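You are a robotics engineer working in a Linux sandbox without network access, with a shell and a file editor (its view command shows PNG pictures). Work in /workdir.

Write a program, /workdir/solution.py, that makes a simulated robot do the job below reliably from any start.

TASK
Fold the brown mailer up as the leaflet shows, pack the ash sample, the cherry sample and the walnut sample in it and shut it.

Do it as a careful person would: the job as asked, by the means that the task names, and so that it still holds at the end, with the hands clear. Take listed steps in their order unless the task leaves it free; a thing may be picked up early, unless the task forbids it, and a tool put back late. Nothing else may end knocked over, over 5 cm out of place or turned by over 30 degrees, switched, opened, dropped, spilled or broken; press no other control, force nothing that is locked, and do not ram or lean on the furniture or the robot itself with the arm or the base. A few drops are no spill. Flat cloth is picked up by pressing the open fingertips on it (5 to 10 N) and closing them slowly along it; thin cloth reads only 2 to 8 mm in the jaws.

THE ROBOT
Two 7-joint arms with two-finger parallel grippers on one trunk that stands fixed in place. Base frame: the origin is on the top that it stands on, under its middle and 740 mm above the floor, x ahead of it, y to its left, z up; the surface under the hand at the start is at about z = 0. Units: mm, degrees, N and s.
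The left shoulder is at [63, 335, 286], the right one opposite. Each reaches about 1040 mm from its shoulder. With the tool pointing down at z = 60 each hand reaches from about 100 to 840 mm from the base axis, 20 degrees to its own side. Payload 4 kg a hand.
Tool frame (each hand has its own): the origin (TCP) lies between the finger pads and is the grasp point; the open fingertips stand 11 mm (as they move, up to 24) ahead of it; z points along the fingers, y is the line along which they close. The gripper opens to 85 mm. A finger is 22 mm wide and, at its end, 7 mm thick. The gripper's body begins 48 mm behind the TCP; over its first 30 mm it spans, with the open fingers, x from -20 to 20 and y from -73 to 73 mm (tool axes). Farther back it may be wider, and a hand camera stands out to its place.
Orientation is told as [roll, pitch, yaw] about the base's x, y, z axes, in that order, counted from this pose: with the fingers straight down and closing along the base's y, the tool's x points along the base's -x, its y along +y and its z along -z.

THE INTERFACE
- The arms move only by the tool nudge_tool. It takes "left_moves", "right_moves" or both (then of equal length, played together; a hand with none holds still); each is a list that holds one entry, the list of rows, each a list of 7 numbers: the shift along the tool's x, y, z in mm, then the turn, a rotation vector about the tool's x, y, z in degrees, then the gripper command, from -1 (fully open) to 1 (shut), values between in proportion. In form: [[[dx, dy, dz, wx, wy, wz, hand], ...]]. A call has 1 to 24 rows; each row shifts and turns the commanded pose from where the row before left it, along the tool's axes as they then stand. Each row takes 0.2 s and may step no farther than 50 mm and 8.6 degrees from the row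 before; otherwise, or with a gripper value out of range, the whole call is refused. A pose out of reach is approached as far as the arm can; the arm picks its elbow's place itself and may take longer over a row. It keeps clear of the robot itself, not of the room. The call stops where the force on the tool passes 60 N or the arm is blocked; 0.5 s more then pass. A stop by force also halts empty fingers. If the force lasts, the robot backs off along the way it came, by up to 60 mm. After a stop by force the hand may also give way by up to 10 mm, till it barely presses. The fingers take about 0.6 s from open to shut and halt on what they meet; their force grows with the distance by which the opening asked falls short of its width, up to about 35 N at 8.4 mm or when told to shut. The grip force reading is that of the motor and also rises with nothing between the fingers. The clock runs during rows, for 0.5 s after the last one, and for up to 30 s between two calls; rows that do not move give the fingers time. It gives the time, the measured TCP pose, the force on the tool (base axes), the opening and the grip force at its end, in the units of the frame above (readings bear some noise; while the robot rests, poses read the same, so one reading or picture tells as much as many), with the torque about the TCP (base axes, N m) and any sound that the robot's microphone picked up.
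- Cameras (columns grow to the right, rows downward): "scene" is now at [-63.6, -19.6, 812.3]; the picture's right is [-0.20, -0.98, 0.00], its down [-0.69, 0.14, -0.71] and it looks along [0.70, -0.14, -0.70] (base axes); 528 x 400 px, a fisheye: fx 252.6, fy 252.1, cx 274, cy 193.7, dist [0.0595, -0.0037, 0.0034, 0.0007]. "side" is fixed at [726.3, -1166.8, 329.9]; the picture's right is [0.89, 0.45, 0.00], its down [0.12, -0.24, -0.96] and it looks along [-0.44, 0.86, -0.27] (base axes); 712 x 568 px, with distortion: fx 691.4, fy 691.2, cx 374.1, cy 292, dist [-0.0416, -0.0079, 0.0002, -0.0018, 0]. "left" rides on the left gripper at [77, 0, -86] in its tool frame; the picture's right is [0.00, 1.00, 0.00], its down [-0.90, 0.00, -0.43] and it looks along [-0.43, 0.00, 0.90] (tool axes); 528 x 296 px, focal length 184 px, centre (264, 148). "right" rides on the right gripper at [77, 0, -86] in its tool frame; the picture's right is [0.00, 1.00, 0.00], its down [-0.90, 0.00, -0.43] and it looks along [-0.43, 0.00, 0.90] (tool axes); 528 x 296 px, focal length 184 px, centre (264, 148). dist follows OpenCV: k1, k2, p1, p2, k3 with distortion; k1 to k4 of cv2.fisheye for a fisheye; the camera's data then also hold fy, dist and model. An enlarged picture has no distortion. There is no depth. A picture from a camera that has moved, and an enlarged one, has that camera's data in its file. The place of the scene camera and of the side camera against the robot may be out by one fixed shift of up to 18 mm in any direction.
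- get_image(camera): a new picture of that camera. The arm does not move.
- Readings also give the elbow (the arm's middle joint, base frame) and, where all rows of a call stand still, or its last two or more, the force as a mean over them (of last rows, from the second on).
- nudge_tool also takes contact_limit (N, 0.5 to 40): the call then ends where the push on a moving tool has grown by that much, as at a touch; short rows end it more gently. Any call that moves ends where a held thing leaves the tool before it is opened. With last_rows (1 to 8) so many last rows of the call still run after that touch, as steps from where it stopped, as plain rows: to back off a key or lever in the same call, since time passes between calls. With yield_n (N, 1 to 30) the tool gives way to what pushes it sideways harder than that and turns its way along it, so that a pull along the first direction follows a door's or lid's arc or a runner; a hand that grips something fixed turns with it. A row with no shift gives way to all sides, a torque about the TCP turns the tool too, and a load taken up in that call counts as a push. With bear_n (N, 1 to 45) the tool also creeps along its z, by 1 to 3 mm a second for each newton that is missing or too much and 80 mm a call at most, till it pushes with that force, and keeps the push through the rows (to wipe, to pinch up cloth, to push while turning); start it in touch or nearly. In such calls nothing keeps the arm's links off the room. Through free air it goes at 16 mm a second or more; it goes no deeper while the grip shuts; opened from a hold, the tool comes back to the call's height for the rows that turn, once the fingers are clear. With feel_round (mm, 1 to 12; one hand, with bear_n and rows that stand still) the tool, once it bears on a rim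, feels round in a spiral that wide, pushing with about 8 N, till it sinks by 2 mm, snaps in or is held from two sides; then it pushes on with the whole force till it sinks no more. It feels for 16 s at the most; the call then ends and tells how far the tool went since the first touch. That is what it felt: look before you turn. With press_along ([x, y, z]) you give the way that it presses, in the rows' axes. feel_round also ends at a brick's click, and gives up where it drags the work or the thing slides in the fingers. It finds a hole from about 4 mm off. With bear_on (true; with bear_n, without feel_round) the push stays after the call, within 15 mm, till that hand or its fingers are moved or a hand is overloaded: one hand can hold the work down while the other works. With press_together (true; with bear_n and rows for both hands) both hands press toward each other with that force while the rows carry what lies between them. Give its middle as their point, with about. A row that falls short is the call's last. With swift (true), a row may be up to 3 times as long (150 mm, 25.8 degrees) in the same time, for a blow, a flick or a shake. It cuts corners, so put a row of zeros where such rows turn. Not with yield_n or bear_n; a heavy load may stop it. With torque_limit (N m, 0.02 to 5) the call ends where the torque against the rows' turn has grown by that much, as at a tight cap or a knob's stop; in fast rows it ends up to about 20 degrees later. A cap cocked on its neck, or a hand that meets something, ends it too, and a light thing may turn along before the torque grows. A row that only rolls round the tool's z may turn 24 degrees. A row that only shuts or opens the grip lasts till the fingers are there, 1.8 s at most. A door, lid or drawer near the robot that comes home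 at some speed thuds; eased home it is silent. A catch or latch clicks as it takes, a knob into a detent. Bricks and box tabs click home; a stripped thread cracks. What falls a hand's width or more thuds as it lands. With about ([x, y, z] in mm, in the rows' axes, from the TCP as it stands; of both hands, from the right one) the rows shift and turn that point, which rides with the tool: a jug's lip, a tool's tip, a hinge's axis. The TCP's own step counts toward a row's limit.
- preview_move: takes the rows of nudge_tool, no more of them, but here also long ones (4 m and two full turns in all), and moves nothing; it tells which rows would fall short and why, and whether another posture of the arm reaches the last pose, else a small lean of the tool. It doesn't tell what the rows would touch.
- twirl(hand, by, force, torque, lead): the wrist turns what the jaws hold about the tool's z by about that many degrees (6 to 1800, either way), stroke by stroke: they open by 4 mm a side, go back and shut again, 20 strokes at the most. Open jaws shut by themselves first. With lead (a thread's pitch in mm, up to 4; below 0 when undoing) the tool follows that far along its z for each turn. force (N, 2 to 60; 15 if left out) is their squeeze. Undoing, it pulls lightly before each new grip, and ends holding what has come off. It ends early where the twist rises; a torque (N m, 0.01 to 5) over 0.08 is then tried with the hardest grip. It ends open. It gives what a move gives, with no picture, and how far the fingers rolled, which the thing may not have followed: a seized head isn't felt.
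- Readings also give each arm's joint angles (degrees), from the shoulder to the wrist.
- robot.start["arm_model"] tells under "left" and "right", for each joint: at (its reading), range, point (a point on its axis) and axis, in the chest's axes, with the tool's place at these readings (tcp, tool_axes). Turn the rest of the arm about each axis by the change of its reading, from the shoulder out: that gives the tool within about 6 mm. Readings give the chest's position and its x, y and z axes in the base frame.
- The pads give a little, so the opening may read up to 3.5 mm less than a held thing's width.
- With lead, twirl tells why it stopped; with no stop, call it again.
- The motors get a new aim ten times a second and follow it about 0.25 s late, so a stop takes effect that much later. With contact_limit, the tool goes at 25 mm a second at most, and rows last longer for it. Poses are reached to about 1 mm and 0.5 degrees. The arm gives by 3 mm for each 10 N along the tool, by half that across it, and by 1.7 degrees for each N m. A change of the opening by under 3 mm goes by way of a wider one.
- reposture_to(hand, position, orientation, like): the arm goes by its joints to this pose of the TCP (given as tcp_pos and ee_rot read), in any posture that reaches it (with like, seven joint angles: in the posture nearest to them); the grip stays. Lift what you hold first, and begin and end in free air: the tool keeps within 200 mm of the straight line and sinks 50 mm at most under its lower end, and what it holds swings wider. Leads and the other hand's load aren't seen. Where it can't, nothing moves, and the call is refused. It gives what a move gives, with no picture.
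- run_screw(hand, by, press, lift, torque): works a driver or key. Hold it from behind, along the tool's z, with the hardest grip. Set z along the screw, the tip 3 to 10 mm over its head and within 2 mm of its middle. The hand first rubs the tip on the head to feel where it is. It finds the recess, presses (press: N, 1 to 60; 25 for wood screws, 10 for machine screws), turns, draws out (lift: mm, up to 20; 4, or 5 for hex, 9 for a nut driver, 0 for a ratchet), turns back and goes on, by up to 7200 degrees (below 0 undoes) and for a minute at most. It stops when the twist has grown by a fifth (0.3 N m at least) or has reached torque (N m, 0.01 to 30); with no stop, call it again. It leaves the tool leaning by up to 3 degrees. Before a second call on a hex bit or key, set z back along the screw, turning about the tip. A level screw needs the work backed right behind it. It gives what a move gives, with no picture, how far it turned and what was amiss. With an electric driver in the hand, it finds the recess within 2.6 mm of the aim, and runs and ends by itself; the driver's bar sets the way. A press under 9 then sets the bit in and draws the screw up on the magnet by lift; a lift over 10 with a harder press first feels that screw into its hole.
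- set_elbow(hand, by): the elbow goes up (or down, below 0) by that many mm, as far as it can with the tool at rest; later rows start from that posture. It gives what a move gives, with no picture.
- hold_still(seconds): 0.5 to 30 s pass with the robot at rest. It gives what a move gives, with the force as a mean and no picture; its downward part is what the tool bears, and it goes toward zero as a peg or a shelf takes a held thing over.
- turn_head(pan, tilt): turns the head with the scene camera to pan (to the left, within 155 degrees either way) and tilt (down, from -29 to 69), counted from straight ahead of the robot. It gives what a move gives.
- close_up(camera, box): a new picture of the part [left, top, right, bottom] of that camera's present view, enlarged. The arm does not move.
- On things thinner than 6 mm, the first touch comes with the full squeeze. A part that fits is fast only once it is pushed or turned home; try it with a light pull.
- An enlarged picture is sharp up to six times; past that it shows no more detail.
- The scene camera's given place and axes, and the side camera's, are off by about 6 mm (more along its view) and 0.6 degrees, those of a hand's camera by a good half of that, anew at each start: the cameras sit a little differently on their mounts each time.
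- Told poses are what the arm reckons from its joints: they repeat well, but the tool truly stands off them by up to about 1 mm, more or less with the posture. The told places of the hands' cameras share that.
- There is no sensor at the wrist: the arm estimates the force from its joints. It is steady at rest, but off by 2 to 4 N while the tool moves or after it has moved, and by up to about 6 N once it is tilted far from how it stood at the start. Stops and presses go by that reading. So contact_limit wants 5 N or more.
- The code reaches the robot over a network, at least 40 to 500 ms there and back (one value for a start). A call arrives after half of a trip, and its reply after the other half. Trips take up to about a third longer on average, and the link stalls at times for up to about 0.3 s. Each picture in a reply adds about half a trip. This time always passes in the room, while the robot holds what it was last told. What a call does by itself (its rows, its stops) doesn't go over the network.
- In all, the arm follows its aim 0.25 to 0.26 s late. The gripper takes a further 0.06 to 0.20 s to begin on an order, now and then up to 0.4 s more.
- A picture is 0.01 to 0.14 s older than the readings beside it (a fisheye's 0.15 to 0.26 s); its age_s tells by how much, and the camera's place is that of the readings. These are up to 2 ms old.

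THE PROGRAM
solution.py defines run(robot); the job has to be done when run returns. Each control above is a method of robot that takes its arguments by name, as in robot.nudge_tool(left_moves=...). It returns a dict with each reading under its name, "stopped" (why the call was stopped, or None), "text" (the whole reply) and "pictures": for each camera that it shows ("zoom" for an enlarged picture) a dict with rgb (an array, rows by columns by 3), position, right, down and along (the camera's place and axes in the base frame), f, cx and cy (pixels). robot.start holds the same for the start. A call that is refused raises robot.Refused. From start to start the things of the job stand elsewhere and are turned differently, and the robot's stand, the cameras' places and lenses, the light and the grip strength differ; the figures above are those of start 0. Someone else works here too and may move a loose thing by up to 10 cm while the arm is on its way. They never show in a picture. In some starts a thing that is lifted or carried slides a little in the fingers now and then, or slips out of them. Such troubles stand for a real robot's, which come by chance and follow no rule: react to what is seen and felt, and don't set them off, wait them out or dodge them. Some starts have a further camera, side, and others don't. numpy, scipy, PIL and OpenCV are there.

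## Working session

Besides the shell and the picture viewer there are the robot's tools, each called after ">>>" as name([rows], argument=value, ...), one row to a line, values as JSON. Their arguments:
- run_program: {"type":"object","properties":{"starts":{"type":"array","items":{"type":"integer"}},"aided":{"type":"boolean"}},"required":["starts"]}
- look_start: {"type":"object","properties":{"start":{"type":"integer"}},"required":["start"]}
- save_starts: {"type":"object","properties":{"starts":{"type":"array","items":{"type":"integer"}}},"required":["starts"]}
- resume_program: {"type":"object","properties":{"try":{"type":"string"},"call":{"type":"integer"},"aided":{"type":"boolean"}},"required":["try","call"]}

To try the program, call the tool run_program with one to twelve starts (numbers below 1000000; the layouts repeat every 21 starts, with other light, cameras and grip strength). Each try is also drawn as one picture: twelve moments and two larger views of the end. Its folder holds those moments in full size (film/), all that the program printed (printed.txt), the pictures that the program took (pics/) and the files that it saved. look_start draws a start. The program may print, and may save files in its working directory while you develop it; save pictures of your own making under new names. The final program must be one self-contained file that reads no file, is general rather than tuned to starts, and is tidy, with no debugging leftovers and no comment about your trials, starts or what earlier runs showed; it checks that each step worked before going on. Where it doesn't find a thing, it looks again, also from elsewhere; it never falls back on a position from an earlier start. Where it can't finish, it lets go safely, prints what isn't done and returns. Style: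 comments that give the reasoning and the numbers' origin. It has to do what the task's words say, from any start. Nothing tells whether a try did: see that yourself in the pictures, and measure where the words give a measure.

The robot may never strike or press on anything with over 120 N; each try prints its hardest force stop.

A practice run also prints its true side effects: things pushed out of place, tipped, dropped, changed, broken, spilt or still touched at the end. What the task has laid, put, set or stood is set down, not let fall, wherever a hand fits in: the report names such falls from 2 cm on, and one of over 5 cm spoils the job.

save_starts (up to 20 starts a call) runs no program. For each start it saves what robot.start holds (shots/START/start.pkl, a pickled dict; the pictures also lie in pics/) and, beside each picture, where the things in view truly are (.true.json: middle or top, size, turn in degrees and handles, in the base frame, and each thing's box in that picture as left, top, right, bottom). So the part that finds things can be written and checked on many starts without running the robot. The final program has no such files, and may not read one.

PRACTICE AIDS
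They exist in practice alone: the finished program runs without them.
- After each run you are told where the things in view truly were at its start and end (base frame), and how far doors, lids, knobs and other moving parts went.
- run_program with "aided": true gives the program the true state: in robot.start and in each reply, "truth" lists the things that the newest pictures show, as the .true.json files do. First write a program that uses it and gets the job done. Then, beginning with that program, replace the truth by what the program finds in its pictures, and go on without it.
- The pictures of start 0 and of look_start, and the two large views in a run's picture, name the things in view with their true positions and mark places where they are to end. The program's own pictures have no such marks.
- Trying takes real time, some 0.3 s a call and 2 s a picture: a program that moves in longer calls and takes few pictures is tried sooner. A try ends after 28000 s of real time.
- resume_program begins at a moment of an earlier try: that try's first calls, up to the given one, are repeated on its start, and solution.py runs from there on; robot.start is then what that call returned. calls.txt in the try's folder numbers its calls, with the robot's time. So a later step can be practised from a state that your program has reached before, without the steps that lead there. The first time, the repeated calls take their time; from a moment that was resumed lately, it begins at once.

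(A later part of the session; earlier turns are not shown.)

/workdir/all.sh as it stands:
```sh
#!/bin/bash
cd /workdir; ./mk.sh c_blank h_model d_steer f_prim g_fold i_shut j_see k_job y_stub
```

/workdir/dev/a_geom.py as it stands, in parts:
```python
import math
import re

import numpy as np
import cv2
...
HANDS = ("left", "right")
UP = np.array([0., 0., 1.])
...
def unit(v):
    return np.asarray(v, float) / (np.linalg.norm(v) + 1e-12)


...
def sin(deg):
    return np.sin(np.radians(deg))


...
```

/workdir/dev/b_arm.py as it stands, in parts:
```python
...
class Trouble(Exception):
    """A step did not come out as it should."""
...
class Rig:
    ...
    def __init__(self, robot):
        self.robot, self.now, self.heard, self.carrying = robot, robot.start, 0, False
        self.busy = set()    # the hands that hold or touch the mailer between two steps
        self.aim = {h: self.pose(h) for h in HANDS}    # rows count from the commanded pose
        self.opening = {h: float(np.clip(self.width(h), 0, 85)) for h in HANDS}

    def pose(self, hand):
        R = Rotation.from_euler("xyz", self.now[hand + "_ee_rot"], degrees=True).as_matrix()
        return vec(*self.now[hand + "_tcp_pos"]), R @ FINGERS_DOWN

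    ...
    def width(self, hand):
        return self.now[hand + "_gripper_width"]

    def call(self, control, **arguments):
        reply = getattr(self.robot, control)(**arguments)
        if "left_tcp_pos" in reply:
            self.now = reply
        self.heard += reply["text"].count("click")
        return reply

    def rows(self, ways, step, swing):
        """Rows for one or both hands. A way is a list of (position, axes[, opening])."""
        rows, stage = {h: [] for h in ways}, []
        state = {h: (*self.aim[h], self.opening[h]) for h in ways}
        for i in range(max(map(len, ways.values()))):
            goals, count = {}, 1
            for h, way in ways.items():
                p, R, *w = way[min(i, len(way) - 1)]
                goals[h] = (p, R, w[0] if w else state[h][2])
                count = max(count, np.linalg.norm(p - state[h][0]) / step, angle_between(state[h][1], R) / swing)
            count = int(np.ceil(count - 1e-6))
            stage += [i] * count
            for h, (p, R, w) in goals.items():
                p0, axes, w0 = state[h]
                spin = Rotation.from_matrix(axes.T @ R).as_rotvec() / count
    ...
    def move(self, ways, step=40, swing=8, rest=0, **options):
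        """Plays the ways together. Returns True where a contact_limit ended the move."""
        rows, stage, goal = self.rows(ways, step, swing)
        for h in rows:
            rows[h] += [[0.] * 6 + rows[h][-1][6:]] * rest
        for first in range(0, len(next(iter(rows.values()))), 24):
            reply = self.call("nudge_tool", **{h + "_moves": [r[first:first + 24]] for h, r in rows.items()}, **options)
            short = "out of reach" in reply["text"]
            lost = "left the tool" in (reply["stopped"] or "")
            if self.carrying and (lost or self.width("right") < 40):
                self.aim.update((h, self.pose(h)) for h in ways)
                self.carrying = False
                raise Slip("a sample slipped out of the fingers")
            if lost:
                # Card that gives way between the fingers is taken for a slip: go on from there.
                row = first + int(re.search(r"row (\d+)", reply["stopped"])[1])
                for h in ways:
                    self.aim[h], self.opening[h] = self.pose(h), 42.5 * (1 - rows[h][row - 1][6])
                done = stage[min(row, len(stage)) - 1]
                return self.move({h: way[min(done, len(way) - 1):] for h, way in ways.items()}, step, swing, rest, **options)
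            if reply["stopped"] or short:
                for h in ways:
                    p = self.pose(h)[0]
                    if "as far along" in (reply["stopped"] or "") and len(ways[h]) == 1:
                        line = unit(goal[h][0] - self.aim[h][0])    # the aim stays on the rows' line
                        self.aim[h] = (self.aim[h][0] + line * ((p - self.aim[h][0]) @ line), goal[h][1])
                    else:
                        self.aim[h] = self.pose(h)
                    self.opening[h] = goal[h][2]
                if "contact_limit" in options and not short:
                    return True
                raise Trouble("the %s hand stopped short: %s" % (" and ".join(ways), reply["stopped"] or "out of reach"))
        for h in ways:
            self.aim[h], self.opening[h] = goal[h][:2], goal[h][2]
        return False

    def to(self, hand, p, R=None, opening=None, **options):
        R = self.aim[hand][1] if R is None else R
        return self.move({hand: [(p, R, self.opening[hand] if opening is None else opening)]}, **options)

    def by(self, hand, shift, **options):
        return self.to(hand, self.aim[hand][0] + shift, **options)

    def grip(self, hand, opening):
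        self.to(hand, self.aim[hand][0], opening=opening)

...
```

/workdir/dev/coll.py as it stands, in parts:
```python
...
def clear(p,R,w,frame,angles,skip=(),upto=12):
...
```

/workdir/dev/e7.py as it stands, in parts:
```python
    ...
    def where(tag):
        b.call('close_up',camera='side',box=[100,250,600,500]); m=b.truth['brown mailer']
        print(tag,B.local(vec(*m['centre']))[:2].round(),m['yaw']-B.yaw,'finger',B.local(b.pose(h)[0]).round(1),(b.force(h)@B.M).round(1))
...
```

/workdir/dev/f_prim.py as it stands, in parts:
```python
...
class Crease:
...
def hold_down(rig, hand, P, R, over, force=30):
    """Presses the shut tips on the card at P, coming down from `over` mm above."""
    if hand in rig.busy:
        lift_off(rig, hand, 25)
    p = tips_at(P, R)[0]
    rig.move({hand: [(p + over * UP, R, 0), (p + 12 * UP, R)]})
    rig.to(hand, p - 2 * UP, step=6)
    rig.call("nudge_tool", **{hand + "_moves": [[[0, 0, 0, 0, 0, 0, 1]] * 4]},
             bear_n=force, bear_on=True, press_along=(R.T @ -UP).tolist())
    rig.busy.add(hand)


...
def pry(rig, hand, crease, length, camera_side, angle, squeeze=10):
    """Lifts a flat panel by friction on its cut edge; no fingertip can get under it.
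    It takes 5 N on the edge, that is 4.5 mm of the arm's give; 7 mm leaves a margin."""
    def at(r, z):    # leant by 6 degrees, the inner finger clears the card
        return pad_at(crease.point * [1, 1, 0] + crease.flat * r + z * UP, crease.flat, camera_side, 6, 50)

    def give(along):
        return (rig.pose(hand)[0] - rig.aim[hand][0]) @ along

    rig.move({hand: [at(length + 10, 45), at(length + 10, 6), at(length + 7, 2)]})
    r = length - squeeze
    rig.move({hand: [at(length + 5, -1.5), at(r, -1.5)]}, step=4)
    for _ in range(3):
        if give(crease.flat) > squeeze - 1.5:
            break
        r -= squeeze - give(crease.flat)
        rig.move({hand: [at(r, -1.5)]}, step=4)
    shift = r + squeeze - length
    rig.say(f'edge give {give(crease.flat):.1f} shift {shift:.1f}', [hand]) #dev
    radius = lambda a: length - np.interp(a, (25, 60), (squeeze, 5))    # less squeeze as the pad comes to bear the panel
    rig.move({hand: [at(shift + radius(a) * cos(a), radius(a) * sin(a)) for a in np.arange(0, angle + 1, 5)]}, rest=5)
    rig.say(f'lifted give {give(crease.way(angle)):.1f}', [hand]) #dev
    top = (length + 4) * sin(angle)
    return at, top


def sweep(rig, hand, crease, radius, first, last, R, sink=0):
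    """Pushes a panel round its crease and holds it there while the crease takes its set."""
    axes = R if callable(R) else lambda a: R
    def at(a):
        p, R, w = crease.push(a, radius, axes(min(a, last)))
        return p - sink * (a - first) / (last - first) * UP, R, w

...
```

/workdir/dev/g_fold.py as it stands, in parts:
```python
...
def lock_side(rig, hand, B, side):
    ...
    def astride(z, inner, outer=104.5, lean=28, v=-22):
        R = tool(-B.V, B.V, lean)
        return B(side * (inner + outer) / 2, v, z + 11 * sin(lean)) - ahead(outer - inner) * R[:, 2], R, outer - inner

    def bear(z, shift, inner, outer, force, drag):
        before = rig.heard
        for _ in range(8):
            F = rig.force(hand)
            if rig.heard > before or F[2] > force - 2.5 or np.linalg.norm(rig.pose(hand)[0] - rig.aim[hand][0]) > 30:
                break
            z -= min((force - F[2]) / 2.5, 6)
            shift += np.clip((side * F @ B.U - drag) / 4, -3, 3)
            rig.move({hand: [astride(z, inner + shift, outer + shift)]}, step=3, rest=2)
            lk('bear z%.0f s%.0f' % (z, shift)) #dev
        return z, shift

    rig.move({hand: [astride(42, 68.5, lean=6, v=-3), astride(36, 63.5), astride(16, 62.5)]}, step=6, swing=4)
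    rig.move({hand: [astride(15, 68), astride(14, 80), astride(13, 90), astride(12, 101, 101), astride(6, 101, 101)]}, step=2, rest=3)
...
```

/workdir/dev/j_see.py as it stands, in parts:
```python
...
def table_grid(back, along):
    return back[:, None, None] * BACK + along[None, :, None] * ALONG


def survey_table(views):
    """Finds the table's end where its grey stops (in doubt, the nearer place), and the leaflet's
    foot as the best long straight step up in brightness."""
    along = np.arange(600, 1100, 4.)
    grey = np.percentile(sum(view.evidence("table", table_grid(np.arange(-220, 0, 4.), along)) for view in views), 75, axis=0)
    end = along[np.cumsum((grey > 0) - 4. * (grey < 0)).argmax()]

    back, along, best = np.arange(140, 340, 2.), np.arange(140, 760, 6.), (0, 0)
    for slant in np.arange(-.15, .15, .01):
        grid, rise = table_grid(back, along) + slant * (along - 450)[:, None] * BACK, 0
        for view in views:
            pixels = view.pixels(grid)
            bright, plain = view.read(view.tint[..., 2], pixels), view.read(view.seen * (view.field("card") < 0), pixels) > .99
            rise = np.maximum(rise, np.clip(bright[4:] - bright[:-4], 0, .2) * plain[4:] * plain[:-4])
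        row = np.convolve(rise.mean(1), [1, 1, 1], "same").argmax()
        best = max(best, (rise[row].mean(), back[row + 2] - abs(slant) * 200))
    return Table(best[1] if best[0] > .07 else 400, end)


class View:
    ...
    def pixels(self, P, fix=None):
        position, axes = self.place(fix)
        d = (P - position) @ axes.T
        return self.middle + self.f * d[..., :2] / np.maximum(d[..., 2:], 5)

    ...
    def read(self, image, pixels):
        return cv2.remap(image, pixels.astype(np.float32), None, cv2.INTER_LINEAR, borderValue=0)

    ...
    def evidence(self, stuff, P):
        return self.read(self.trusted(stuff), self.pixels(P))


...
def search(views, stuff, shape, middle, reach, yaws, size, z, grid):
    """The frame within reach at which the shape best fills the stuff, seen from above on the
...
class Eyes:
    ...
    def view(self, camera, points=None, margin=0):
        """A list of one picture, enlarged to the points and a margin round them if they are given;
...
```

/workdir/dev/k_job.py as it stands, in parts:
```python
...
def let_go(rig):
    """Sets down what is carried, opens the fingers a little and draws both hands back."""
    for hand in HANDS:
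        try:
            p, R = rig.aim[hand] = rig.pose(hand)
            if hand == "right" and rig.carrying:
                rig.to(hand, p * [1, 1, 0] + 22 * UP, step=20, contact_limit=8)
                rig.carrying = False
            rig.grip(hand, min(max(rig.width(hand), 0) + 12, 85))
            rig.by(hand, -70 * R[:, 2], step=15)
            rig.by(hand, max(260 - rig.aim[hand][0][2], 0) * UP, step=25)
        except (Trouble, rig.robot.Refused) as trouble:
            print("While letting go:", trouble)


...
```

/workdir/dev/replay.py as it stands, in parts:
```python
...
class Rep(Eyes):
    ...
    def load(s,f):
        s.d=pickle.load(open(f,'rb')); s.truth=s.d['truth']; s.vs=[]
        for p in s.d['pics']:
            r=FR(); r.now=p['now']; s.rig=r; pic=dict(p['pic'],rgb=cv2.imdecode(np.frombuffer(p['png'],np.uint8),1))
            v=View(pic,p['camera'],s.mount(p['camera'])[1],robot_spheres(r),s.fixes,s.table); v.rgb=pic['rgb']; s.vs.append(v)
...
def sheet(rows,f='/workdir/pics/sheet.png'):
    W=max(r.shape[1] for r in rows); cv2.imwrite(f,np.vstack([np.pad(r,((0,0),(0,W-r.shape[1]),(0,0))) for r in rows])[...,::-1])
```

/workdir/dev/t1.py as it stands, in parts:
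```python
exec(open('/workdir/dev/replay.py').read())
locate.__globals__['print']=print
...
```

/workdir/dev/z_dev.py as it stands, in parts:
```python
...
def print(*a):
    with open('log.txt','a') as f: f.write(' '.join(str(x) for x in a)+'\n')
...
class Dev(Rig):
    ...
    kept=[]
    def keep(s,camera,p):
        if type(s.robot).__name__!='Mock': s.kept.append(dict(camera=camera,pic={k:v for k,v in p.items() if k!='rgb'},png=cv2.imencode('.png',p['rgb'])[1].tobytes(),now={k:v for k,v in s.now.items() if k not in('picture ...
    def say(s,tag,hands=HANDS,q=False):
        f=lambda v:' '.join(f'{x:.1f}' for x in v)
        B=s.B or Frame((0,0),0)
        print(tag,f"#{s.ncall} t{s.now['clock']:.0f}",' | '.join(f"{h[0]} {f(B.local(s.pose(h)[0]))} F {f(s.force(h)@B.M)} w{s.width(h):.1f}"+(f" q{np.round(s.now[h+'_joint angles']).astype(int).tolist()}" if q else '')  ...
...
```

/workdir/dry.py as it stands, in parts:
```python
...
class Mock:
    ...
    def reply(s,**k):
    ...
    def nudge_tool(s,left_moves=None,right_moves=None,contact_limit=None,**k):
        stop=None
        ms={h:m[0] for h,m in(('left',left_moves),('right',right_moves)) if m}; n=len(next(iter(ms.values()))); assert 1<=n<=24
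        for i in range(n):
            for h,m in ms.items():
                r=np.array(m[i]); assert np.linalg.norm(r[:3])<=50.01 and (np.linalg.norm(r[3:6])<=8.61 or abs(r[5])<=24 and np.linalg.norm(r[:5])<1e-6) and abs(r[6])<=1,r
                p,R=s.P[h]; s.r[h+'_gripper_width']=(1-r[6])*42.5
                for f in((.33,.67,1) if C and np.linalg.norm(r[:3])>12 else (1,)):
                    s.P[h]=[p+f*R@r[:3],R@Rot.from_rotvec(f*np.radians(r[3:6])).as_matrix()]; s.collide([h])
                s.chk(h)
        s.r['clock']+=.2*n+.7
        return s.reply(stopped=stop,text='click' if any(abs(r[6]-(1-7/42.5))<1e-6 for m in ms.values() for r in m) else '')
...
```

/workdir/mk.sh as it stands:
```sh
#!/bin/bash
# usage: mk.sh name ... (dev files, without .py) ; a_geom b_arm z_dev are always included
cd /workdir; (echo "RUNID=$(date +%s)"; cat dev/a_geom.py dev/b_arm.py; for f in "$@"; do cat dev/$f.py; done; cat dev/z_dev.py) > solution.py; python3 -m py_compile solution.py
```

```bash
cd /workdir; cut -c1-400 runs/060_start6/log.txt
```

```text
clock: 177.2
left_tcp_pos: [388.3, -298.5, 29.0]
left_ee_rot: [0.7, -8.7, -119.5]
left_wrist_force: [-1.4, -1.3, 1.7]
left_ft_torque: [0.38, -0.16, 0.01]
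left_gripper_width: 0.0
left_gripper_force: 25.2
left_joint angles: [64.0, 67.5, 15.2, 44.2, -23.3, 65.9, -110.2]
left_elbow: [234.9, -18.0, 445.1]
right_tcp_pos: [241.9, -567.3, 53.6]
right_ee_rot: [-4.9, 0.2, 150.0]
right_wrist_force: [0.5, 0.4, 1.1]
right_ft_torque: [-0.13, 0.24, -0.12]
right_gripper_width: 50.4
right_gripper_force: 0.0
right_joint angles: [-63.1, 28.7, -7.5, 131.0, -2.2, 22.6, 28.6]
right_elbow: [146.0, -512.0, 655.1]
right joints allow a turn about the tool's z of: [270.0, -220.0]
chest position: [-0.0, -0.1, 285.7]
chest axes: [[1.0, 0.0, 0.0], [0.0, 1.0, 0.0], [0.0, 0.0, 1.0]]
head pan, tilt: [-37.9, 54.9]
stops so far: 1, the hardest at 60 N
stopped in row 9 (left hand): the force on the tool passed its limit at 60 N (the readings are from after the stop); the commanded pose is now the measured one
stopped in row 9 (left hand): the force on the tool passed its limit at 60 N (the readings are from after the stop); the commanded pose is now the measured one
['stopped', 'text', 'clock', 'left_tcp_pos', 'left_ee_rot', 'left_wrist_force', 'left_ft_torque', 'left_gripper_width', 'left_gripper_force', 'left_joint angles', 'left_elbow', 'right_tcp_pos', 'right_ee_rot', 'right_wrist_force', 'right_ft_torque', 'right_gripper_width', 'right_gripper_force', 'right_joint angles', 'right_elbow', "right joints allow a turn about the tool's z of", 'chest position'
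start #0 t177 l -52.5 -23.9 29.0 F 0.6 1.8 1.7 w0.0 | r -57.4 282.2 53.6 F -0.2 -0.6 1.1 w50.4
  > after fro=85 Lfroear=-8 Rfroear=-8 | box -1 -6 2 yaw -1 tilt 0
rest #3 t180 l -52.7 -23.7 28.9 F 1.2 1.7 2.5 w0.0 | r -57.3 282.5 53.6 F 0.1 -0.8 0.6 w50.4
pressed #4 t182 l -54.8 -22.6 28.4 F 9.4 -2.8 26.4 w0.0 | r -57.2 282.4 53.8 F 0.0 -0.7 0.5 w50.4
after #5 t185 l -55.1 -22.6 28.3 F 10.3 -3.8 29.3 w0.0 | r -54.6 247.7 76.4 F -0.2 -0.0 -0.7 w50.4
[-55.  246.9  76.1]
  > after fro=85 Lfroear=-8 Rfroear=-8 | box -3 -5 2 yaw -1 tilt 0
```

```bash
cd /workdir && cat dev/pre.py; cat > dev/t5.py <<'E'
exec(open('/workdir/dev/replay.py').read())
import sys
rows=[]
for s in range(8):
    e=Rep(); views=[]
    fs=sorted(glob.glob(f'runs/058_start{s}/v00[1-4]*.pkl')); fx=pickle.load(open(fs[2],'rb'))['fixes']; e.fixes.update(fx)
    for f in fs[:3]:
        e.load(f); views+=[v for v in e.vs if v.camera=='right'][-1:]
    along=np.arange(600,1100,4.); G=table_grid(np.arange(-260,220,4.),along)
    ims=[]
    for v in views:
        im=cv2.remap(v.rgb,v.pixels(G).astype(np.float32),None,cv2.INTER_LINEAR); ims.append(im)
    for st_ in('table','floor'):
        ev=sum(v.evidence(st_,G) for v in views); ims.append(np.repeat(np.uint8(127+42*ev)[...,None],3,2))
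    rows.append(np.hstack(ims))
sheet([cv2.resize(np.hstack(rows[i:i+2]),None,fx=1.25,fy=1.25) for i in range(0,8,2)])
E
timeout 200 python3 dev/t5.py
```

```text
import sys,runpy,itertools,time,numpy as np
sys.path.insert(0,'/workdir/dev'); import coll
G=runpy.run_path('/workdir/solution.py'); coll.load(G); globals().update({k:v for k,v in G.items() if k[0]!='_' and k!='print'})
def margin(hand,p,R): return max(spare(joints(hand,p,R,0,f)) for f in(0,1))Traceback (most recent call last):
  File "/workdir/dev/t5.py", line 1, in <module>
    exec(open('/workdir/dev/replay.py').read())
    ~~~~^^^^^^^^^^^^^^^^^^^^^^^^^^^^^^^^^^^^^^^
  File "<string>", line 5, in <module>
NameError: name 'Eyes' is not defined. Did you mean: 'bytes'?
```

View /workdir/pics/sheet.png

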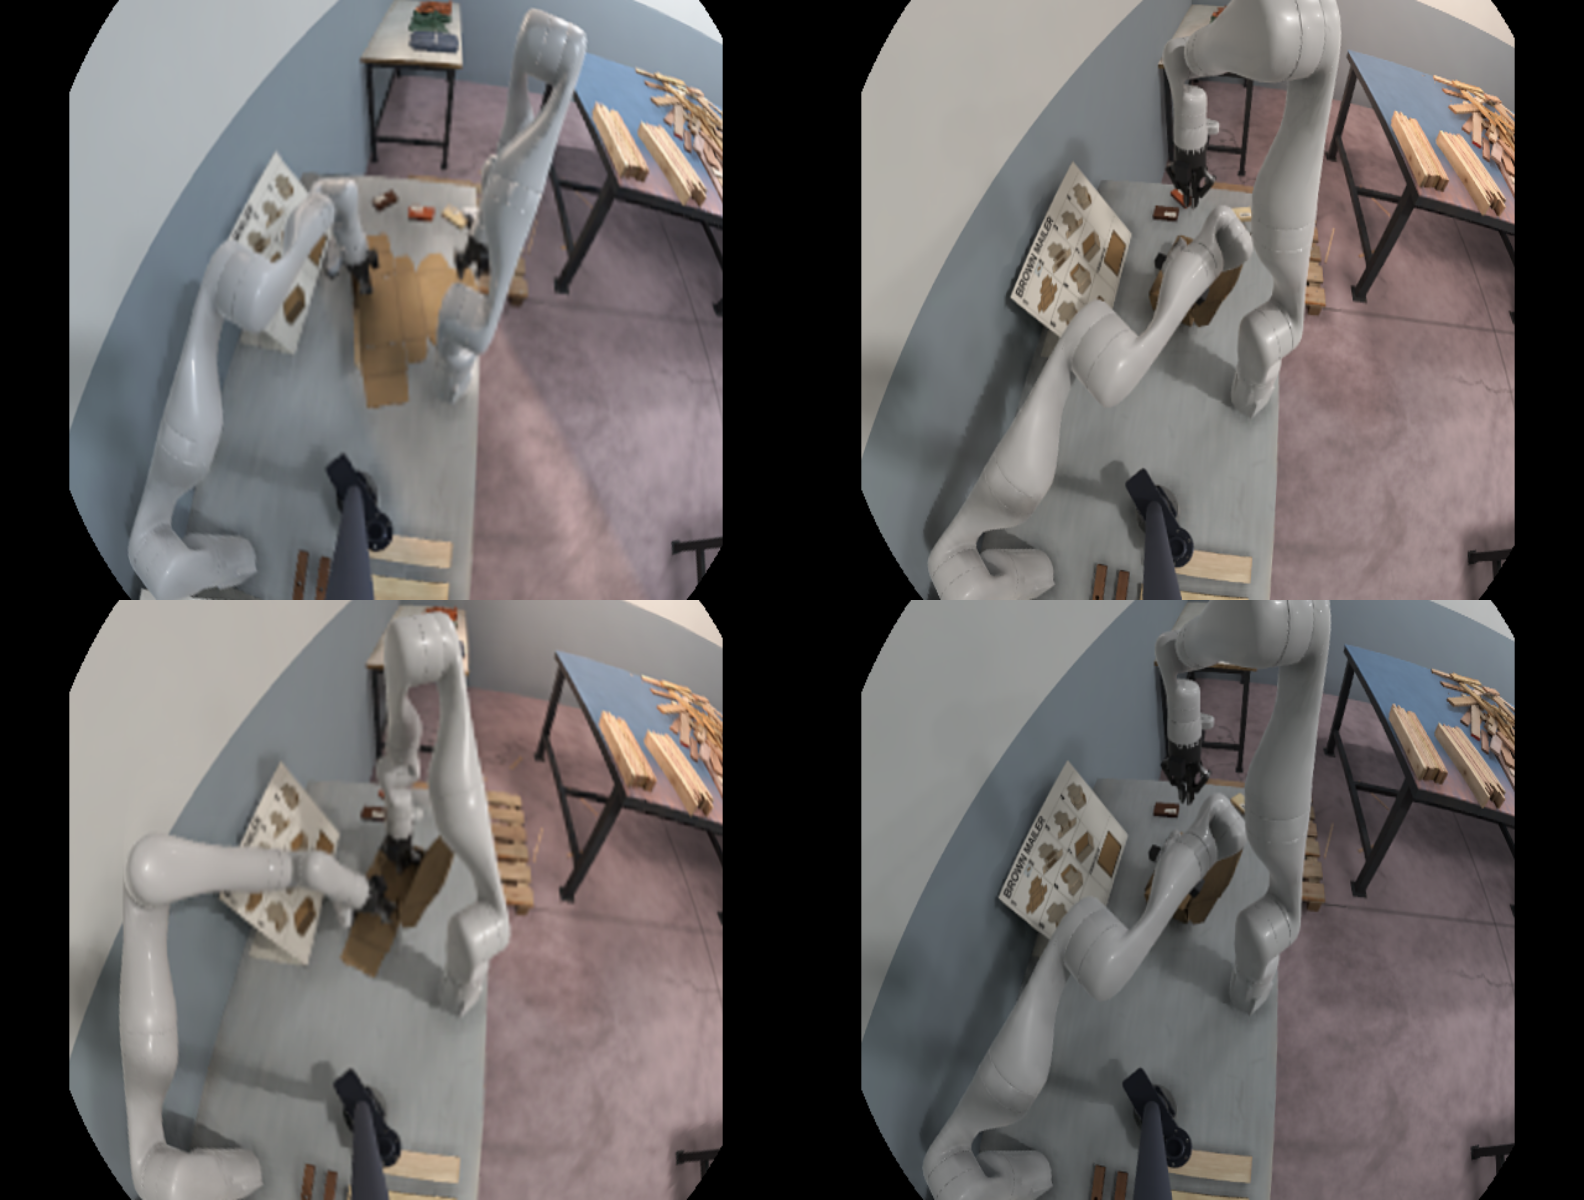

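```bash
cd /workdir && ./all.sh && timeout 200 python3 dev/t5.py && echo done
```

```text
done
```

View /workdir/pics/sheet.png

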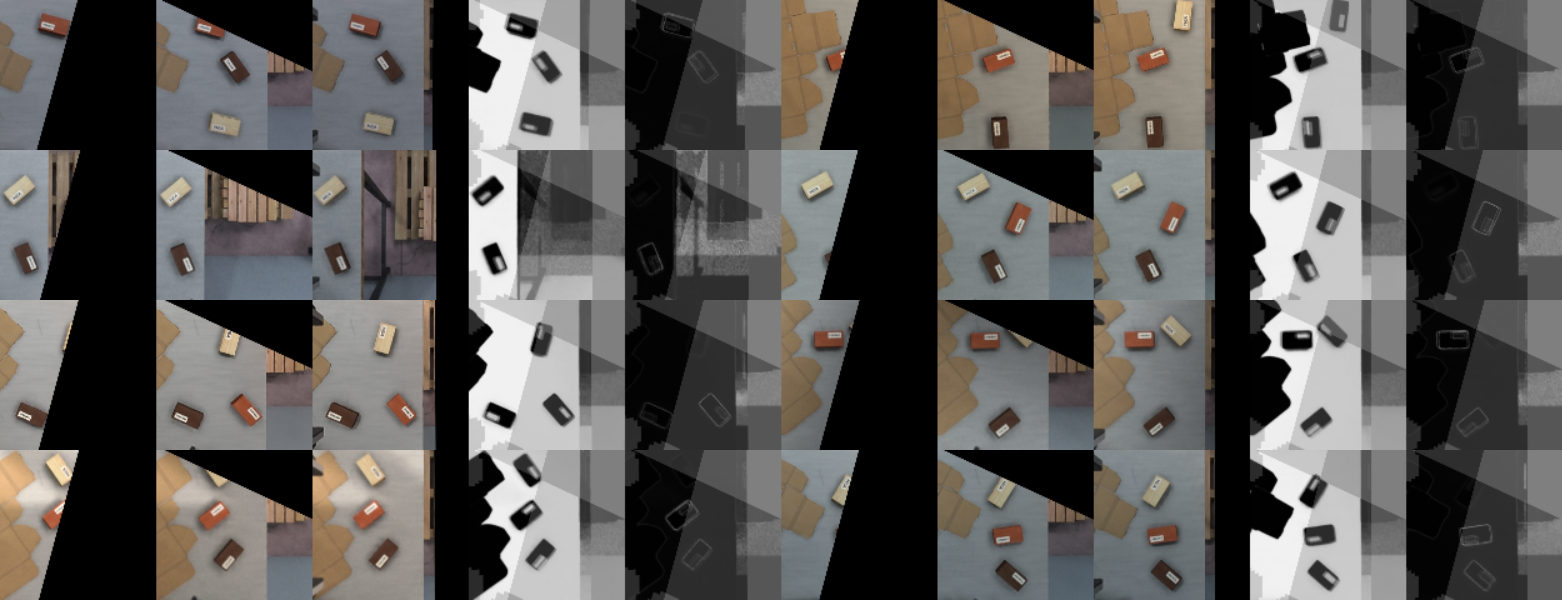

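```bash
cd /workdir && python3 - <<'E'
import pickle,glob
for f in sorted(glob.glob('runs/058_start0/v0[2-3]*_mailer.pkl'))[:12]:
    d=pickle.load(open(f,'rb')); print(f[-15:],[[k for k in p['now'] if 'press' in k] for p in d['pics']])
E
python3 - <<'E'
import re
def sub(f,a,b):
    s=open('dev/'+f).read(); assert s.count(a)==1,(f,a,s.count(a)); open('dev/'+f,'w').write(s.replace(a,b))
sub('j_see.py','''    grey = np.percentile(sum(view.evidence("table", table_grid(np.arange(-220, 0, 4.), along)) for view in views), 75, axis=0)
    end = along[np.cumsum((grey > 0) - 4. * (grey < 0)).argmax()]
''','''    grey = np.percentile(sum(view.evidence("table", table_grid(np.arange(-220, 0, 4.), along)) for view in views), 75, axis=0) > 0
    end = along[np.cumsum(np.where(grey, 1, -.5) * grey.cumsum().clip(0, 1)).argmax()]    # the blank may cover the first stretch
''')
sub('j_see.py','''where its grey stops (in doubt, the nearer place), and''','''where its grey stops, and''')
sub('b_arm.py','''        self.aim = {h: self.pose(h) for h in HANDS}    # rows''','''        self.pressing, self.jolts = {}, 0    # {hand: (force, way)} of a hand that holds the mailer down
        self.aim = {h: self.pose(h) for h in HANDS}    # rows''')
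sub('b_arm.py','''        self.heard += reply["text"].count("click")
        return reply
''','''        self.heard += reply["text"].count("click")
        for hand in [h for h in self.pressing if h + "_still pressing with" not in self.now]:
            # An overload, however brief, ends the push; without it the mailer would slide away.
            self.jolts, self.aim[hand] = self.jolts + 1, self.pose(hand)
            push = self.pressing.pop(hand)
            if self.jolts > 15:
                raise Trouble("the %s hand cannot hold the mailer down" % hand)
            self.press(hand, *push)
        return reply

    def press(self, hand, force, way):
        """Leaves a hand bearing on what its shut tips touch, while the other hand works."""
        self.pressing[hand] = force, way
        self.busy.add(hand)
        self.call("nudge_tool", **{hand + "_moves": [[[0, 0, 0, 0, 0, 0, 1]] * 4]},
                  bear_n=force, bear_on=True, press_along=(self.aim[hand][1].T @ way).tolist())
''')
sub('b_arm.py','''        for h in rows:
            rows[h] += [[0.] * 6 + rows[h][-1][6:]] * rest
''','''        for h in rows:
            rows[h] += [[0.] * 6 + rows[h][-1][6:]] * rest
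            self.pressing.pop(h, None)
''')
sub('b_arm.py','''            short = "out of reach" in reply["text"]
            lost = "left the tool" in (reply["stopped"] or "")
''','''            short, why = "out of reach" in reply["text"], reply["stopped"] or ""
            lost = "left the tool" in why
''')
sub('b_arm.py','''            if lost:
                # Card that gives way between the fingers is taken for a slip: go on from there.
                row = first + int(re.search(r"row (\\d+)", reply["stopped"])[1])
''','''            if lost or any("(%s hand)" % h in why for h in self.pressing):
                # Card that gives way between the fingers is taken for a slip, and a jolt of the
                # holding hand stops the working one too. Neither is in its way: go on from there.
                row = first + int((re.findall(r"row (\\d+)", why) or [len(stage) + rest - first])[0])
''')
sub('b_arm.py','''            if reply["stopped"] or short:''','''            if why or short:''')
sub('b_arm.py','''"as far along" in (reply["stopped"] or "") and''','''"as far along" in why and''')
sub('b_arm.py','''reply["stopped"] or "out of reach"))''','''why or "out of reach"))''')
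sub('f_prim.py','''    rig.call("nudge_tool", **{hand + "_moves": [[[0, 0, 0, 0, 0, 0, 1]] * 4]},
             bear_n=force, bear_on=True, press_along=(R.T @ -UP).tolist())
    rig.busy.add(hand)
''','''    rig.press(hand, force, -UP)
''')
sub('i_shut.py','''    rig.call("nudge_tool", **{hand + "_moves": [[[0, 0, 0, 0, 0, 0, 1]] * 4]},
             bear_n=25, bear_on=True, press_along=(R.T @ -unit(UP + out / 5)).tolist())
    rig.busy.add(hand)
''','''    rig.press(hand, 25, -unit(UP + out / 5))
''')
sub('f_prim.py','''    rig.move({hand: [at(length + 10, 45), at(length + 10, 6), at(length + 7, 2)]})
    r = length - squeeze
''','''    jolts, r = rig.jolts, length - squeeze
    rig.move({hand: [at(length + 10, 45), at(length + 10, 6), at(length + 7, 2)]})
''')
sub('f_prim.py','''    top = (length + 4) * sin(angle)
    return at, top
''','''    top = (length + 4) * sin(angle)
    if rig.jolts > jolts:    # the squeeze was lost on the way
        rig.move({hand: [at(30, top + 8), at(length + 15, top + 8)]})
        return pry(rig, hand, crease, length, camera_side, angle, squeeze)
    return at, top
''')
sub('k_job.py','''    for hand in HANDS:
        try:
            p, R = rig.aim[hand] = rig.pose(hand)
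            if hand == "right" and rig.carrying:
                rig.to(hand, p * [1, 1, 0] + 22 * UP, step=20, contact_limit=8)
                rig.carrying = False
            rig.grip(hand, min(max(rig.width(hand), 0) + 12, 85))
            rig.by(hand, -70 * R[:, 2], step=15)
            rig.by(hand, max(260 - rig.aim[hand][0][2], 0) * UP, step=25)
        except (Trouble, rig.robot.Refused) as trouble:
            print("While letting go:", trouble)
''','''    rig.pressing.clear()
    if rig.carrying:
        with suppress(Trouble, rig.robot.Refused):
            rig.to("right", rig.aim["right"][0] * [1, 1, 0] + 22 * UP, step=20, contact_limit=8)
        rig.carrying = False
    for hand in HANDS:
        with suppress(Trouble, rig.robot.Refused):    # the other arm may be in the way
            rig.grip(hand, min(max(rig.width(hand), 0) + 12, 85))
            rig.by(hand, -70 * rig.aim[hand][1][:, 2], step=15)
        with suppress(Trouble, rig.robot.Refused):
            rig.by(hand, max(260 - rig.aim[hand][0][2], 0) * UP, step=25)
''')
sub('a_geom.py','import re\n','import re\nfrom contextlib import suppress\n')
s=open('dry.py').read()
s=s.replace("        stop=None\n","        stop=None\n        for h,m in(('left',left_moves),('right',right_moves)):\n            if m: s.r.pop(h+'_still pressing with',0); s.r.update({h+'_still pressing with':30} if k.get('bear_on') else {})\n")
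open('dry.py','w').write(s)
E
./all.sh; cat >> dev/t5.py <<'E'
E
cat > dev/t6.py <<'E'
exec(open('/workdir/dev/replay.py').read())
import sys
for d in sys.argv[1:]:
    e=Rep(); views=[]
    fs=sorted(glob.glob(d+'/v00[1-4]*.pkl')); fx=pickle.load(open(fs[2],'rb'))['fixes']; e.fixes.update(fx)
    for f in fs[:3]:
        e.load(f); views+=[v for v in e.vs if v.camera=='right'][-1:]
    print(d,vars(survey_table(views+e.view('left'))))
E
timeout 200 python3 dev/t6.py runs/058_*; timeout 300 python3 dry.py 17
```

```text
v023_mailer.pkl [[], [], []]
v024_mailer.pkl [['left_still pressing with'], ['left_still pressing with'], ['left_still pressing with']]
v025_mailer.pkl [['left_still pressing with'], ['left_still pressing with'], ['left_still pressing with']]
v026_mailer.pkl [['left_still pressing with'], ['left_still pressing with'], ['left_still pressing with']]
v027_mailer.pkl [['left_still pressing with'], ['left_still pressing with'], ['left_still pressing with']]
v028_mailer.pkl [['left_still pressing with'], ['left_still pressing with'], ['left_still pressing with']]
v029_mailer.pkl [[], [], []]
v030_mailer.pkl [[], [], []]
v031_mailer.pkl [[], [], []]
v032_mailer.pkl [['right_still pressing with'], ['right_still pressing with'], ['right_still pressing with']]
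v033_mailer.pkl [['right_still pressing with'], ['right_still pressing with'], ['right_still pressing with']]
v034_mailer.pkl [['right_still pressing with'], ['right_still pressing with'], ['right_still pressing with']]
runs/058_start0 {'leaflet': np.float64(225.99999999999997), 'end': np.float64(952.0)}
runs/058_start1 {'leaflet': np.float64(243.99999999999997), 'end': np.float64(952.0)}
runs/058_start2 {'leaflet': np.float64(241.99999999999997), 'end': np.float64(752.0)}
runs/058_start3 {'leaflet': np.float64(248.00000000000003), 'end': np.float64(952.0)}
runs/058_start4 {'leaflet': np.float64(231.99999999999997), 'end': np.float64(948.0)}
runs/058_start5 {'leaflet': np.float64(236.00000000000003), 'end': np.float64(952.0)}
runs/058_start6 {'leaflet': np.float64(236.00000000000003), 'end': np.float64(952.0)}
runs/058_start7 {'leaflet': np.float64(222.0), 'end': np.float64(952.0)}
ok
calls 275 clock 558 elbow s max 328
```

```bash
cd /workdir && sed -n 1,200p /tmp/l2.txt | grep -v "^pinched\|^twisted\|^under\|^up \|^free\|^wall\|^behind\|^forward\|^curled\|^enter\|^in \|^pressed\|^opened\|^seated\|^eased" | cut -c1-130 | head -90; echo; grep -h "contents\|SOUND\|^air\|^set \|LOST\|None" /tmp/l3.txt | cut -c1-170
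```

```text
survey #9 t22 q0.95/430 at -11 277 -110.2  | err 1.1 -4.3 0.8 
survey #14 t26 q0.95/448 at -10 280 -110.2  | err 1.6 -0.7 0.8 
survey #19 t30 q0.95/385 at -10 280 -110.2  | err 1.5 -0.7 0.8 
   sample ash #26 -129 662 95 off 3 err 0.7
   sample cherry #31 -141 529 91 off 5 err 0.9
   sample walnut #36 82 683 22 off 2 err 1.7
   sample ash #38 -129 661 95 off 1 err 1.7
   sample ash #40 -129 662 96 off 1 err 1.0
gripped #43 t48 r 267.7 297.2 26.6 F -0.4 0.6 -1.0 w48.0
down #46 t53 r 382.6 303.6 26.7 F -0.2 -1.9 4.0 w48.0
   sample ash #49 -230 716 135 off 0 err 1.2
   sample cherry #51 -140 527 92 off 3 err 1.8
   sample cherry #53 -140 527 92 off 0 err 1.5
gripped #56 t66 r 221.8 171.3 26.6 F -0.1 0.4 -0.1 w48.5
down #59 t70 r 310.0 337.6 27.7 F 0.0 -1.2 4.5 w48.0
   sample cherry #62 -150 716 135 off 1 err 1.6
   sample walnut #64 82 683 22 off 0 err 1.7
   sample walnut #66 85 684 22 off 3 err 1.9
gripped #69 t84 r 83.3 407.3 27.7 F 0.3 -0.8 -0.4 w48.0
down #72 t90 r 237.9 370.9 27.4 F 0.6 -1.4 3.6 w48.0
   sample walnut #75 -71 713 135 off 3 err 2.8
   sample ash #77 -231 716 135 off 1 err 0.7
   sample ash #79 -230 717 135 off 1 err 1.0
gripped #82 t102 r 383.4 304.0 27.2 F 0.0 0.0 0.3 w48.0
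down #85 t106 r 362.4 258.0 27.3 F 1.0 -0.4 3.3 w48.0
   sample ash #88 -231 665 135 off 2 err 1.6
   sample cherry #90 -150 716 135 off 0 err 1.6
   sample cherry #92 -150 717 135 off 1 err 1.1
gripped #95 t118 r 310.7 337.4 27.3 F -0.0 -0.2 -0.3 w48.0
down #98 t122 r 306.4 327.0 27.2 F -0.3 -0.9 4.7 w48.0
   sample cherry #101 -151 705 135 off 2 err 1.8
bring_into_place #107 t130 q0.95/442 at -10 280 -110.2  | err 1.4 -0.8 0.8 
steer #114 t142 q0.91/254 at -8 347 -175.9  | err 0.7 0.1 0.1 
steer #121 t152 q0.87/255 at 28 439 149.7  | err 1.0 1.0 -0.3 
steer #127 t160 q0.93/424 at 28 439 149.8  | err 1.3 1.2 -0.2 
raise_walls #146 t199 q0.95/316 at 27 439 150.4 fro=86 +frea=-8 -frea=-8 | err 0.2 0.7 0.4 fro:85 +frea:-8 -frea:-8
raise_walls #167 t250 q0.88/335 at 27 443 150.4 bac=83 lid=-41 tuc=20 +baea=-27 -baea=-25 | err 1.3 0.7 0.4 bac:83 lid:-38 tuc:14 
close_side #176 t259 q0.85/252 at 27 443 150.5  | err 0.0 0.5 0.5 
close_side #185 t284 q0.94/238 at 26 444 150.5 -baea=90 bac=79 | err 1.0 1.2 0.5 bac:79 -baea:91
close_side #195 t311 q0.93/258 at 26 445 150.4 -frea=90 fro=79 | err 0.8 1.0 0.4 fro:80 -frea:90
   STOP #205 nudge_tool stopped in row 6 (right hand): the held thing left the tool; the commanded pose is now the measured one 
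close_side #209 t341 q0.91/222 at 25 446 150.4 -ou=90 -to=10 -in=127 | err 0.6 0.7 0.4 -ou:90 -to:9 -in:129
pinch g34 #211 t350 r -100.7 -10.6 39.1 F 4.2 1.5 19.1 w9.1
set g0 #214 t357 r -96.7 -9.7 34.8 F -10.4 2.6 30.7 w28.8
air g31 #215 t360 r -100.7 -10.6 36.8 F -2.6 3.4 1.4 w9.1
   SOUND heard: click, click
shift #229 t382 q0.89/278 at 26 444 150.7  | err 0.6 0.4 -0.3 
shift #233 t386 q0.80/239 at 19 541 118.9  | err -0.1 1.1 -0.1 
close_sides #238 t390 q0.81/345 at 19 542 119.0  | err -0.4 1.2 0.0 
close_side #246 t402 q0.75/194 at 18 541 118.4  | err 0.5 1.5 -0.6 
close_side #255 t428 q0.86/195 at 19 541 118.7 +baea=90 bac=84 | err 1.6 1.6 -0.3 bac:85 +baea:91
close_side #265 t456 q0.88/229 at 19 542 119.1 +frea=90 fro=84 | err 0.9 1.1 0.1 fro:85 +frea:90
close_side #280 t487 q0.86/110 at 19 544 119.2 +ou=90 +to=10 +in=127 | err 1.3 1.4 0.2 +ou:89 +to:9 +in:131
pinch g30 #282 t496 l 98.9 -11.1 40.1 F -2.9 3.4 10.5 w9.1
set g4 #288 t508 l 87.3 -9.6 35.4 F 15.5 2.5 30.2 w30.0
air g35 #289 t511 l 97.5 -11.9 37.3 F -4.8 1.8 1.0 w9.1
   SOUND heard: click, click
air g35 #295 t523 l 97.4 -12.4 35.9 F -4.1 1.5 0.4 w9.6
shift #311 t551 q0.92/184 at 18 546 119.3  | err -0.9 1.5 0.3 +to:91 +in:90
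shift #315 t553 q0.88/198 at 45 479 119.2  | err 0.1 1.4 0.2 +to:91 +in:90
close_sides #321 t558 q0.88/371 at 46 479 119.1  | err 0.1 0.9 0.1 +to:90 +in:90
   sample ash #324 -232 665 135 off 1 err 1.3
   sample ash #326 -232 665 135 off 0 err 1.1
gripped #329 t570 r -255.2 217.2 28.4 F 0.6 0.8 -0.7 w48.0
pack #335 t576 q0.97/342 at 46 479 119.2  | err 0.3 0.3 0.2 +to:90 +in:90
   STOP #337 nudge_tool stopped in row 11 (right hand): the force on the tool changed by as much as was asked; the commanded pose 
down #337 t584 r 25.8 5.3 31.5 F 1.6 0.7 1.1 w48.0
pack #344 t592 q0.96/341 at 46 479 119.1  | err 0.1 0.3 0.1 +to:90 +in:90
   contents {'ash': [54.0, 9.0, 90]} [[54.0, 5.0, 11.0]]
   sample cherry #348 -152 705 135 off 1 err 1.6
   sample cherry #350 -152 705 135 off 0 err 1.3
gripped #353 t605 r -272.0 129.7 26.2 F -0.2 0.6 -0.4 w48.0
pack #359 t610 q0.96/343 at 46 479 119.1  | err -0.0 0.5 0.1 +to:90 +in:90
   STOP #361 nudge_tool stopped in row 11 (right hand): the force on the tool changed by as much as was asked; the commanded pose 
down #361 t618 r -26.4 5.8 29.4 F -0.1 0.4 0.2 w48.0
pack #368 t626 q0.98/349 at 46 479 119.2  | err 0.1 0.3 0.2 +to:90 +in:90
   contents {'ash': [54.0, 10.0, 90], 'cherry': [-55.0, 7.0, 90]} [[54.0, 5.0, 11.0], [-55.0, 6.0, 11.0]]
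   sample walnut #372 -72 714 135 off 2 err 1.3
   sample walnut #374 -72 716 135 off 1 err 0.3
gripped #377 t639 r -259.9 49.9 29.4 F 0.5 0.5 -0.5 w48.0
   STOP #379 nudge_tool stopped in row 8 (right hand): the held thing left the tool; the commanded pose is now the measured one 
pack #383 t645 q0.99/354 at 47 479 119.2  | err 0.1 0.2 0.2 +to:90 +in:90
   contents {'ash': [54.0, 10.0, 90], 'cherry': [-55.0, 6.0, 90]} [[54.0, 5.0, 11.0], [-55.0, 6.0, 11.0]]
   sample walnut #387 -27 714 164 off 45 err 1.4
   sample walnut #389 -27 715 164 off 1 err 0.5
   sample walnut #391 -26 716 164 off 1 err 0.5
gripped #394 t659 r -247.3 5.8 29.6 F 0.6 0.0 0.7 w48.0
pack #400 t664 q0.98/338 at 46 479 119.1  | err 0.0 0.5 0.1 +to:90 +in:90
   STOP #402 nudge_tool stopped in row 11 (right hand): the force on the tool changed by as much as was asked; the commanded pose 
down #402 t671 r 0.5 5.0 34.8 F 0.6 1.5 0.2 w48.0

set g1 #187 t308 r -96.6 -9.3 33.8 F -10.7 -0.8 33.2 w28.9
air g21 #188 t311 r -100.6 -9.8 36.8 F -2.3 -2.5 -3.6 w9.2
   SOUND heard: click, click
set g5 #261 t452 l 88.3 -10.8 34.2 F 15.0 1.1 31.7 w30.0
air g26 #263 t456 l 98.3 -10.0 36.8 F -1.5 0.2 2.0 w9.2
   SOUND heard: click, click
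air g26 #269 t468 l 98.4 -10.2 36.5 F -0.4 1.0 3.0 w9.2
   contents {'ash': [50.0, 9.0, 90]} [[52.0, 6.0, 11.0]]
   contents {'ash': [50.0, 9.0, 90], 'cherry': [-54.0, 4.0, 90]} [[52.0, 6.0, 11.0], [-53.0, 4.0, 11.0]]
   contents {'ash': [51.0, 8.0, 90], 'cherry': [-55.0, 4.0, 90], 'walnut': [1.0, 2.0, 90]} [[52.0, 6.0, 11.0], [-54.0, 4.0, 11.0], [0.0, 2.0, 11.0]]
   contents {'ash': [51.0, 9.0, 90], 'cherry': [-54.0, 4.0, 91], 'walnut': [1.0, 2.0, 90]} [[52.0, 6.0, 11.0], [-54.0, 4.0, 11.0], [0.0, 2.0, 11.0]]
```

```bash
cd /workdir && cat > dev/ed.py <<'E'
def sub(f,a,b):
    s=open('/workdir/dev/'+f).read(); assert s.count(a)==1,(f,a,s.count(a)); open('/workdir/dev/'+f,'w').write(s.replace(a,b))
E
python3 - <<'E'
exec(open('dev/ed.py').read())
sub('g_fold.py','''            rig.move({hand: [astride(z, inner + shift, outer + shift)]}, step=3, rest=2)
''','''            try:
                rig.move({hand: [astride(z, inner + shift, outer + shift)]}, step=3, rest=2)
            except Trouble:    # stopped by its own force: this push has gone far enough
                break
''')
sub('z_dev.py','''    def keep(s,camera,p):''','''    def press(s,hand,*a):
        super().press(hand,*a); s.say('press jolts %d'%s.jolts,[hand])
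    def keep(s,camera,p):''')
E
./all.sh; timeout 300 python3 dry.py 17; cat > sum.sh <<'E'
#!/bin/bash
# usage: sum.sh NNN : the notable lines of each log
cd /workdir; for d in $(ls -d runs/$1_* | sort -V); do echo "== $d $(grep -o ' t[0-9]* ' $d/log.txt | tail -1) air$(grep -c '^air' $d/log.txt) strokes$(grep -c '^steer' $d/log.txt) grips$(grep -c '^gripped' $d/log.txt) $(grep -o 'jolts [0-9]*' $d/log.txt | tail -1) minq $(grep -o ' q0\.[0-9]*' $d/log.txt | sort | head -1)"; grep "LOST\|None \|passed its\|blocked\|out of reach\|^Stopped\|Error\|Not clearly\|thud\|crack" $d/log.txt | cut -c1-${2:-170}; done
E
chmod +x sum.sh; ./sum.sh 058 | head -20
```

```text
ok
calls 275 clock 558 elbow s max 328
== runs/058_start0  t979  air3 strokes5 grips5  minq  q0.83
   sample cherry #40 None 
== runs/058_start1  t26  air0 strokes0 grips0  minq  q0.92
   sample ash #26 None 
   sample ash #30 None 
   sample ash #34 None 
Stopped: the ash sample is nowhere to be seen. Not done: bringing the blank into place; raising the front and back walls; closing the sides; packing the samples; bending 
== runs/058_start2  t875  air3 strokes3 grips9  minq  q0.75
== runs/058_start3  t784  air3 strokes4 grips5  minq  q0.70
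== runs/058_start4  t404  air1 strokes2 grips1  minq  q0.81
   STOP #224 nudge_tool stopped in row 11 (right hand): the force on the tool passed its limit at 60 N (the readings are from after the stop); the commanded pose is now t
    raise Trouble("the %s hand stopped short: %s" % (" and ".join(ways), reply["stopped"] or "out of reach"))
<run_path>.Trouble: the left hand stopped short: stopped in row 11 (right hand): the force on the tool passed its limit at 60 N (the readings are from after the stop); th
Stopped: the left hand stopped short: stopped in row 11 (right hand): the force on the tool passed its limit at 60 N (the readings are from after the stop); the commanded
   STOP #226 nudge_tool None 2.4, 8.0, 29.6, 19.2, 84.6, -107.0] left_elbow: [144.9, -62.1, 412.0] left hand out of reach, approached as far as the arm can: row 4 (row 4:
While letting go: the left hand stopped short: out of reach
== runs/058_start5  t546  air1 strokes4 grips2  minq  q0.70
   STOP #250 nudge_tool stopped in row 15 (right hand): the force on the tool passed its limit at 60 N (the readings are from after the stop); the commanded pose is now t
    raise Trouble("the %s hand stopped short: %s" % (" and ".join(ways), reply["stopped"] or "out of reach"))
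<run_path>.Trouble: the left hand stopped short: stopped in row 15 (right hand): the force on the tool passed its limit at 60 N (the readings are from after the stop); th
```

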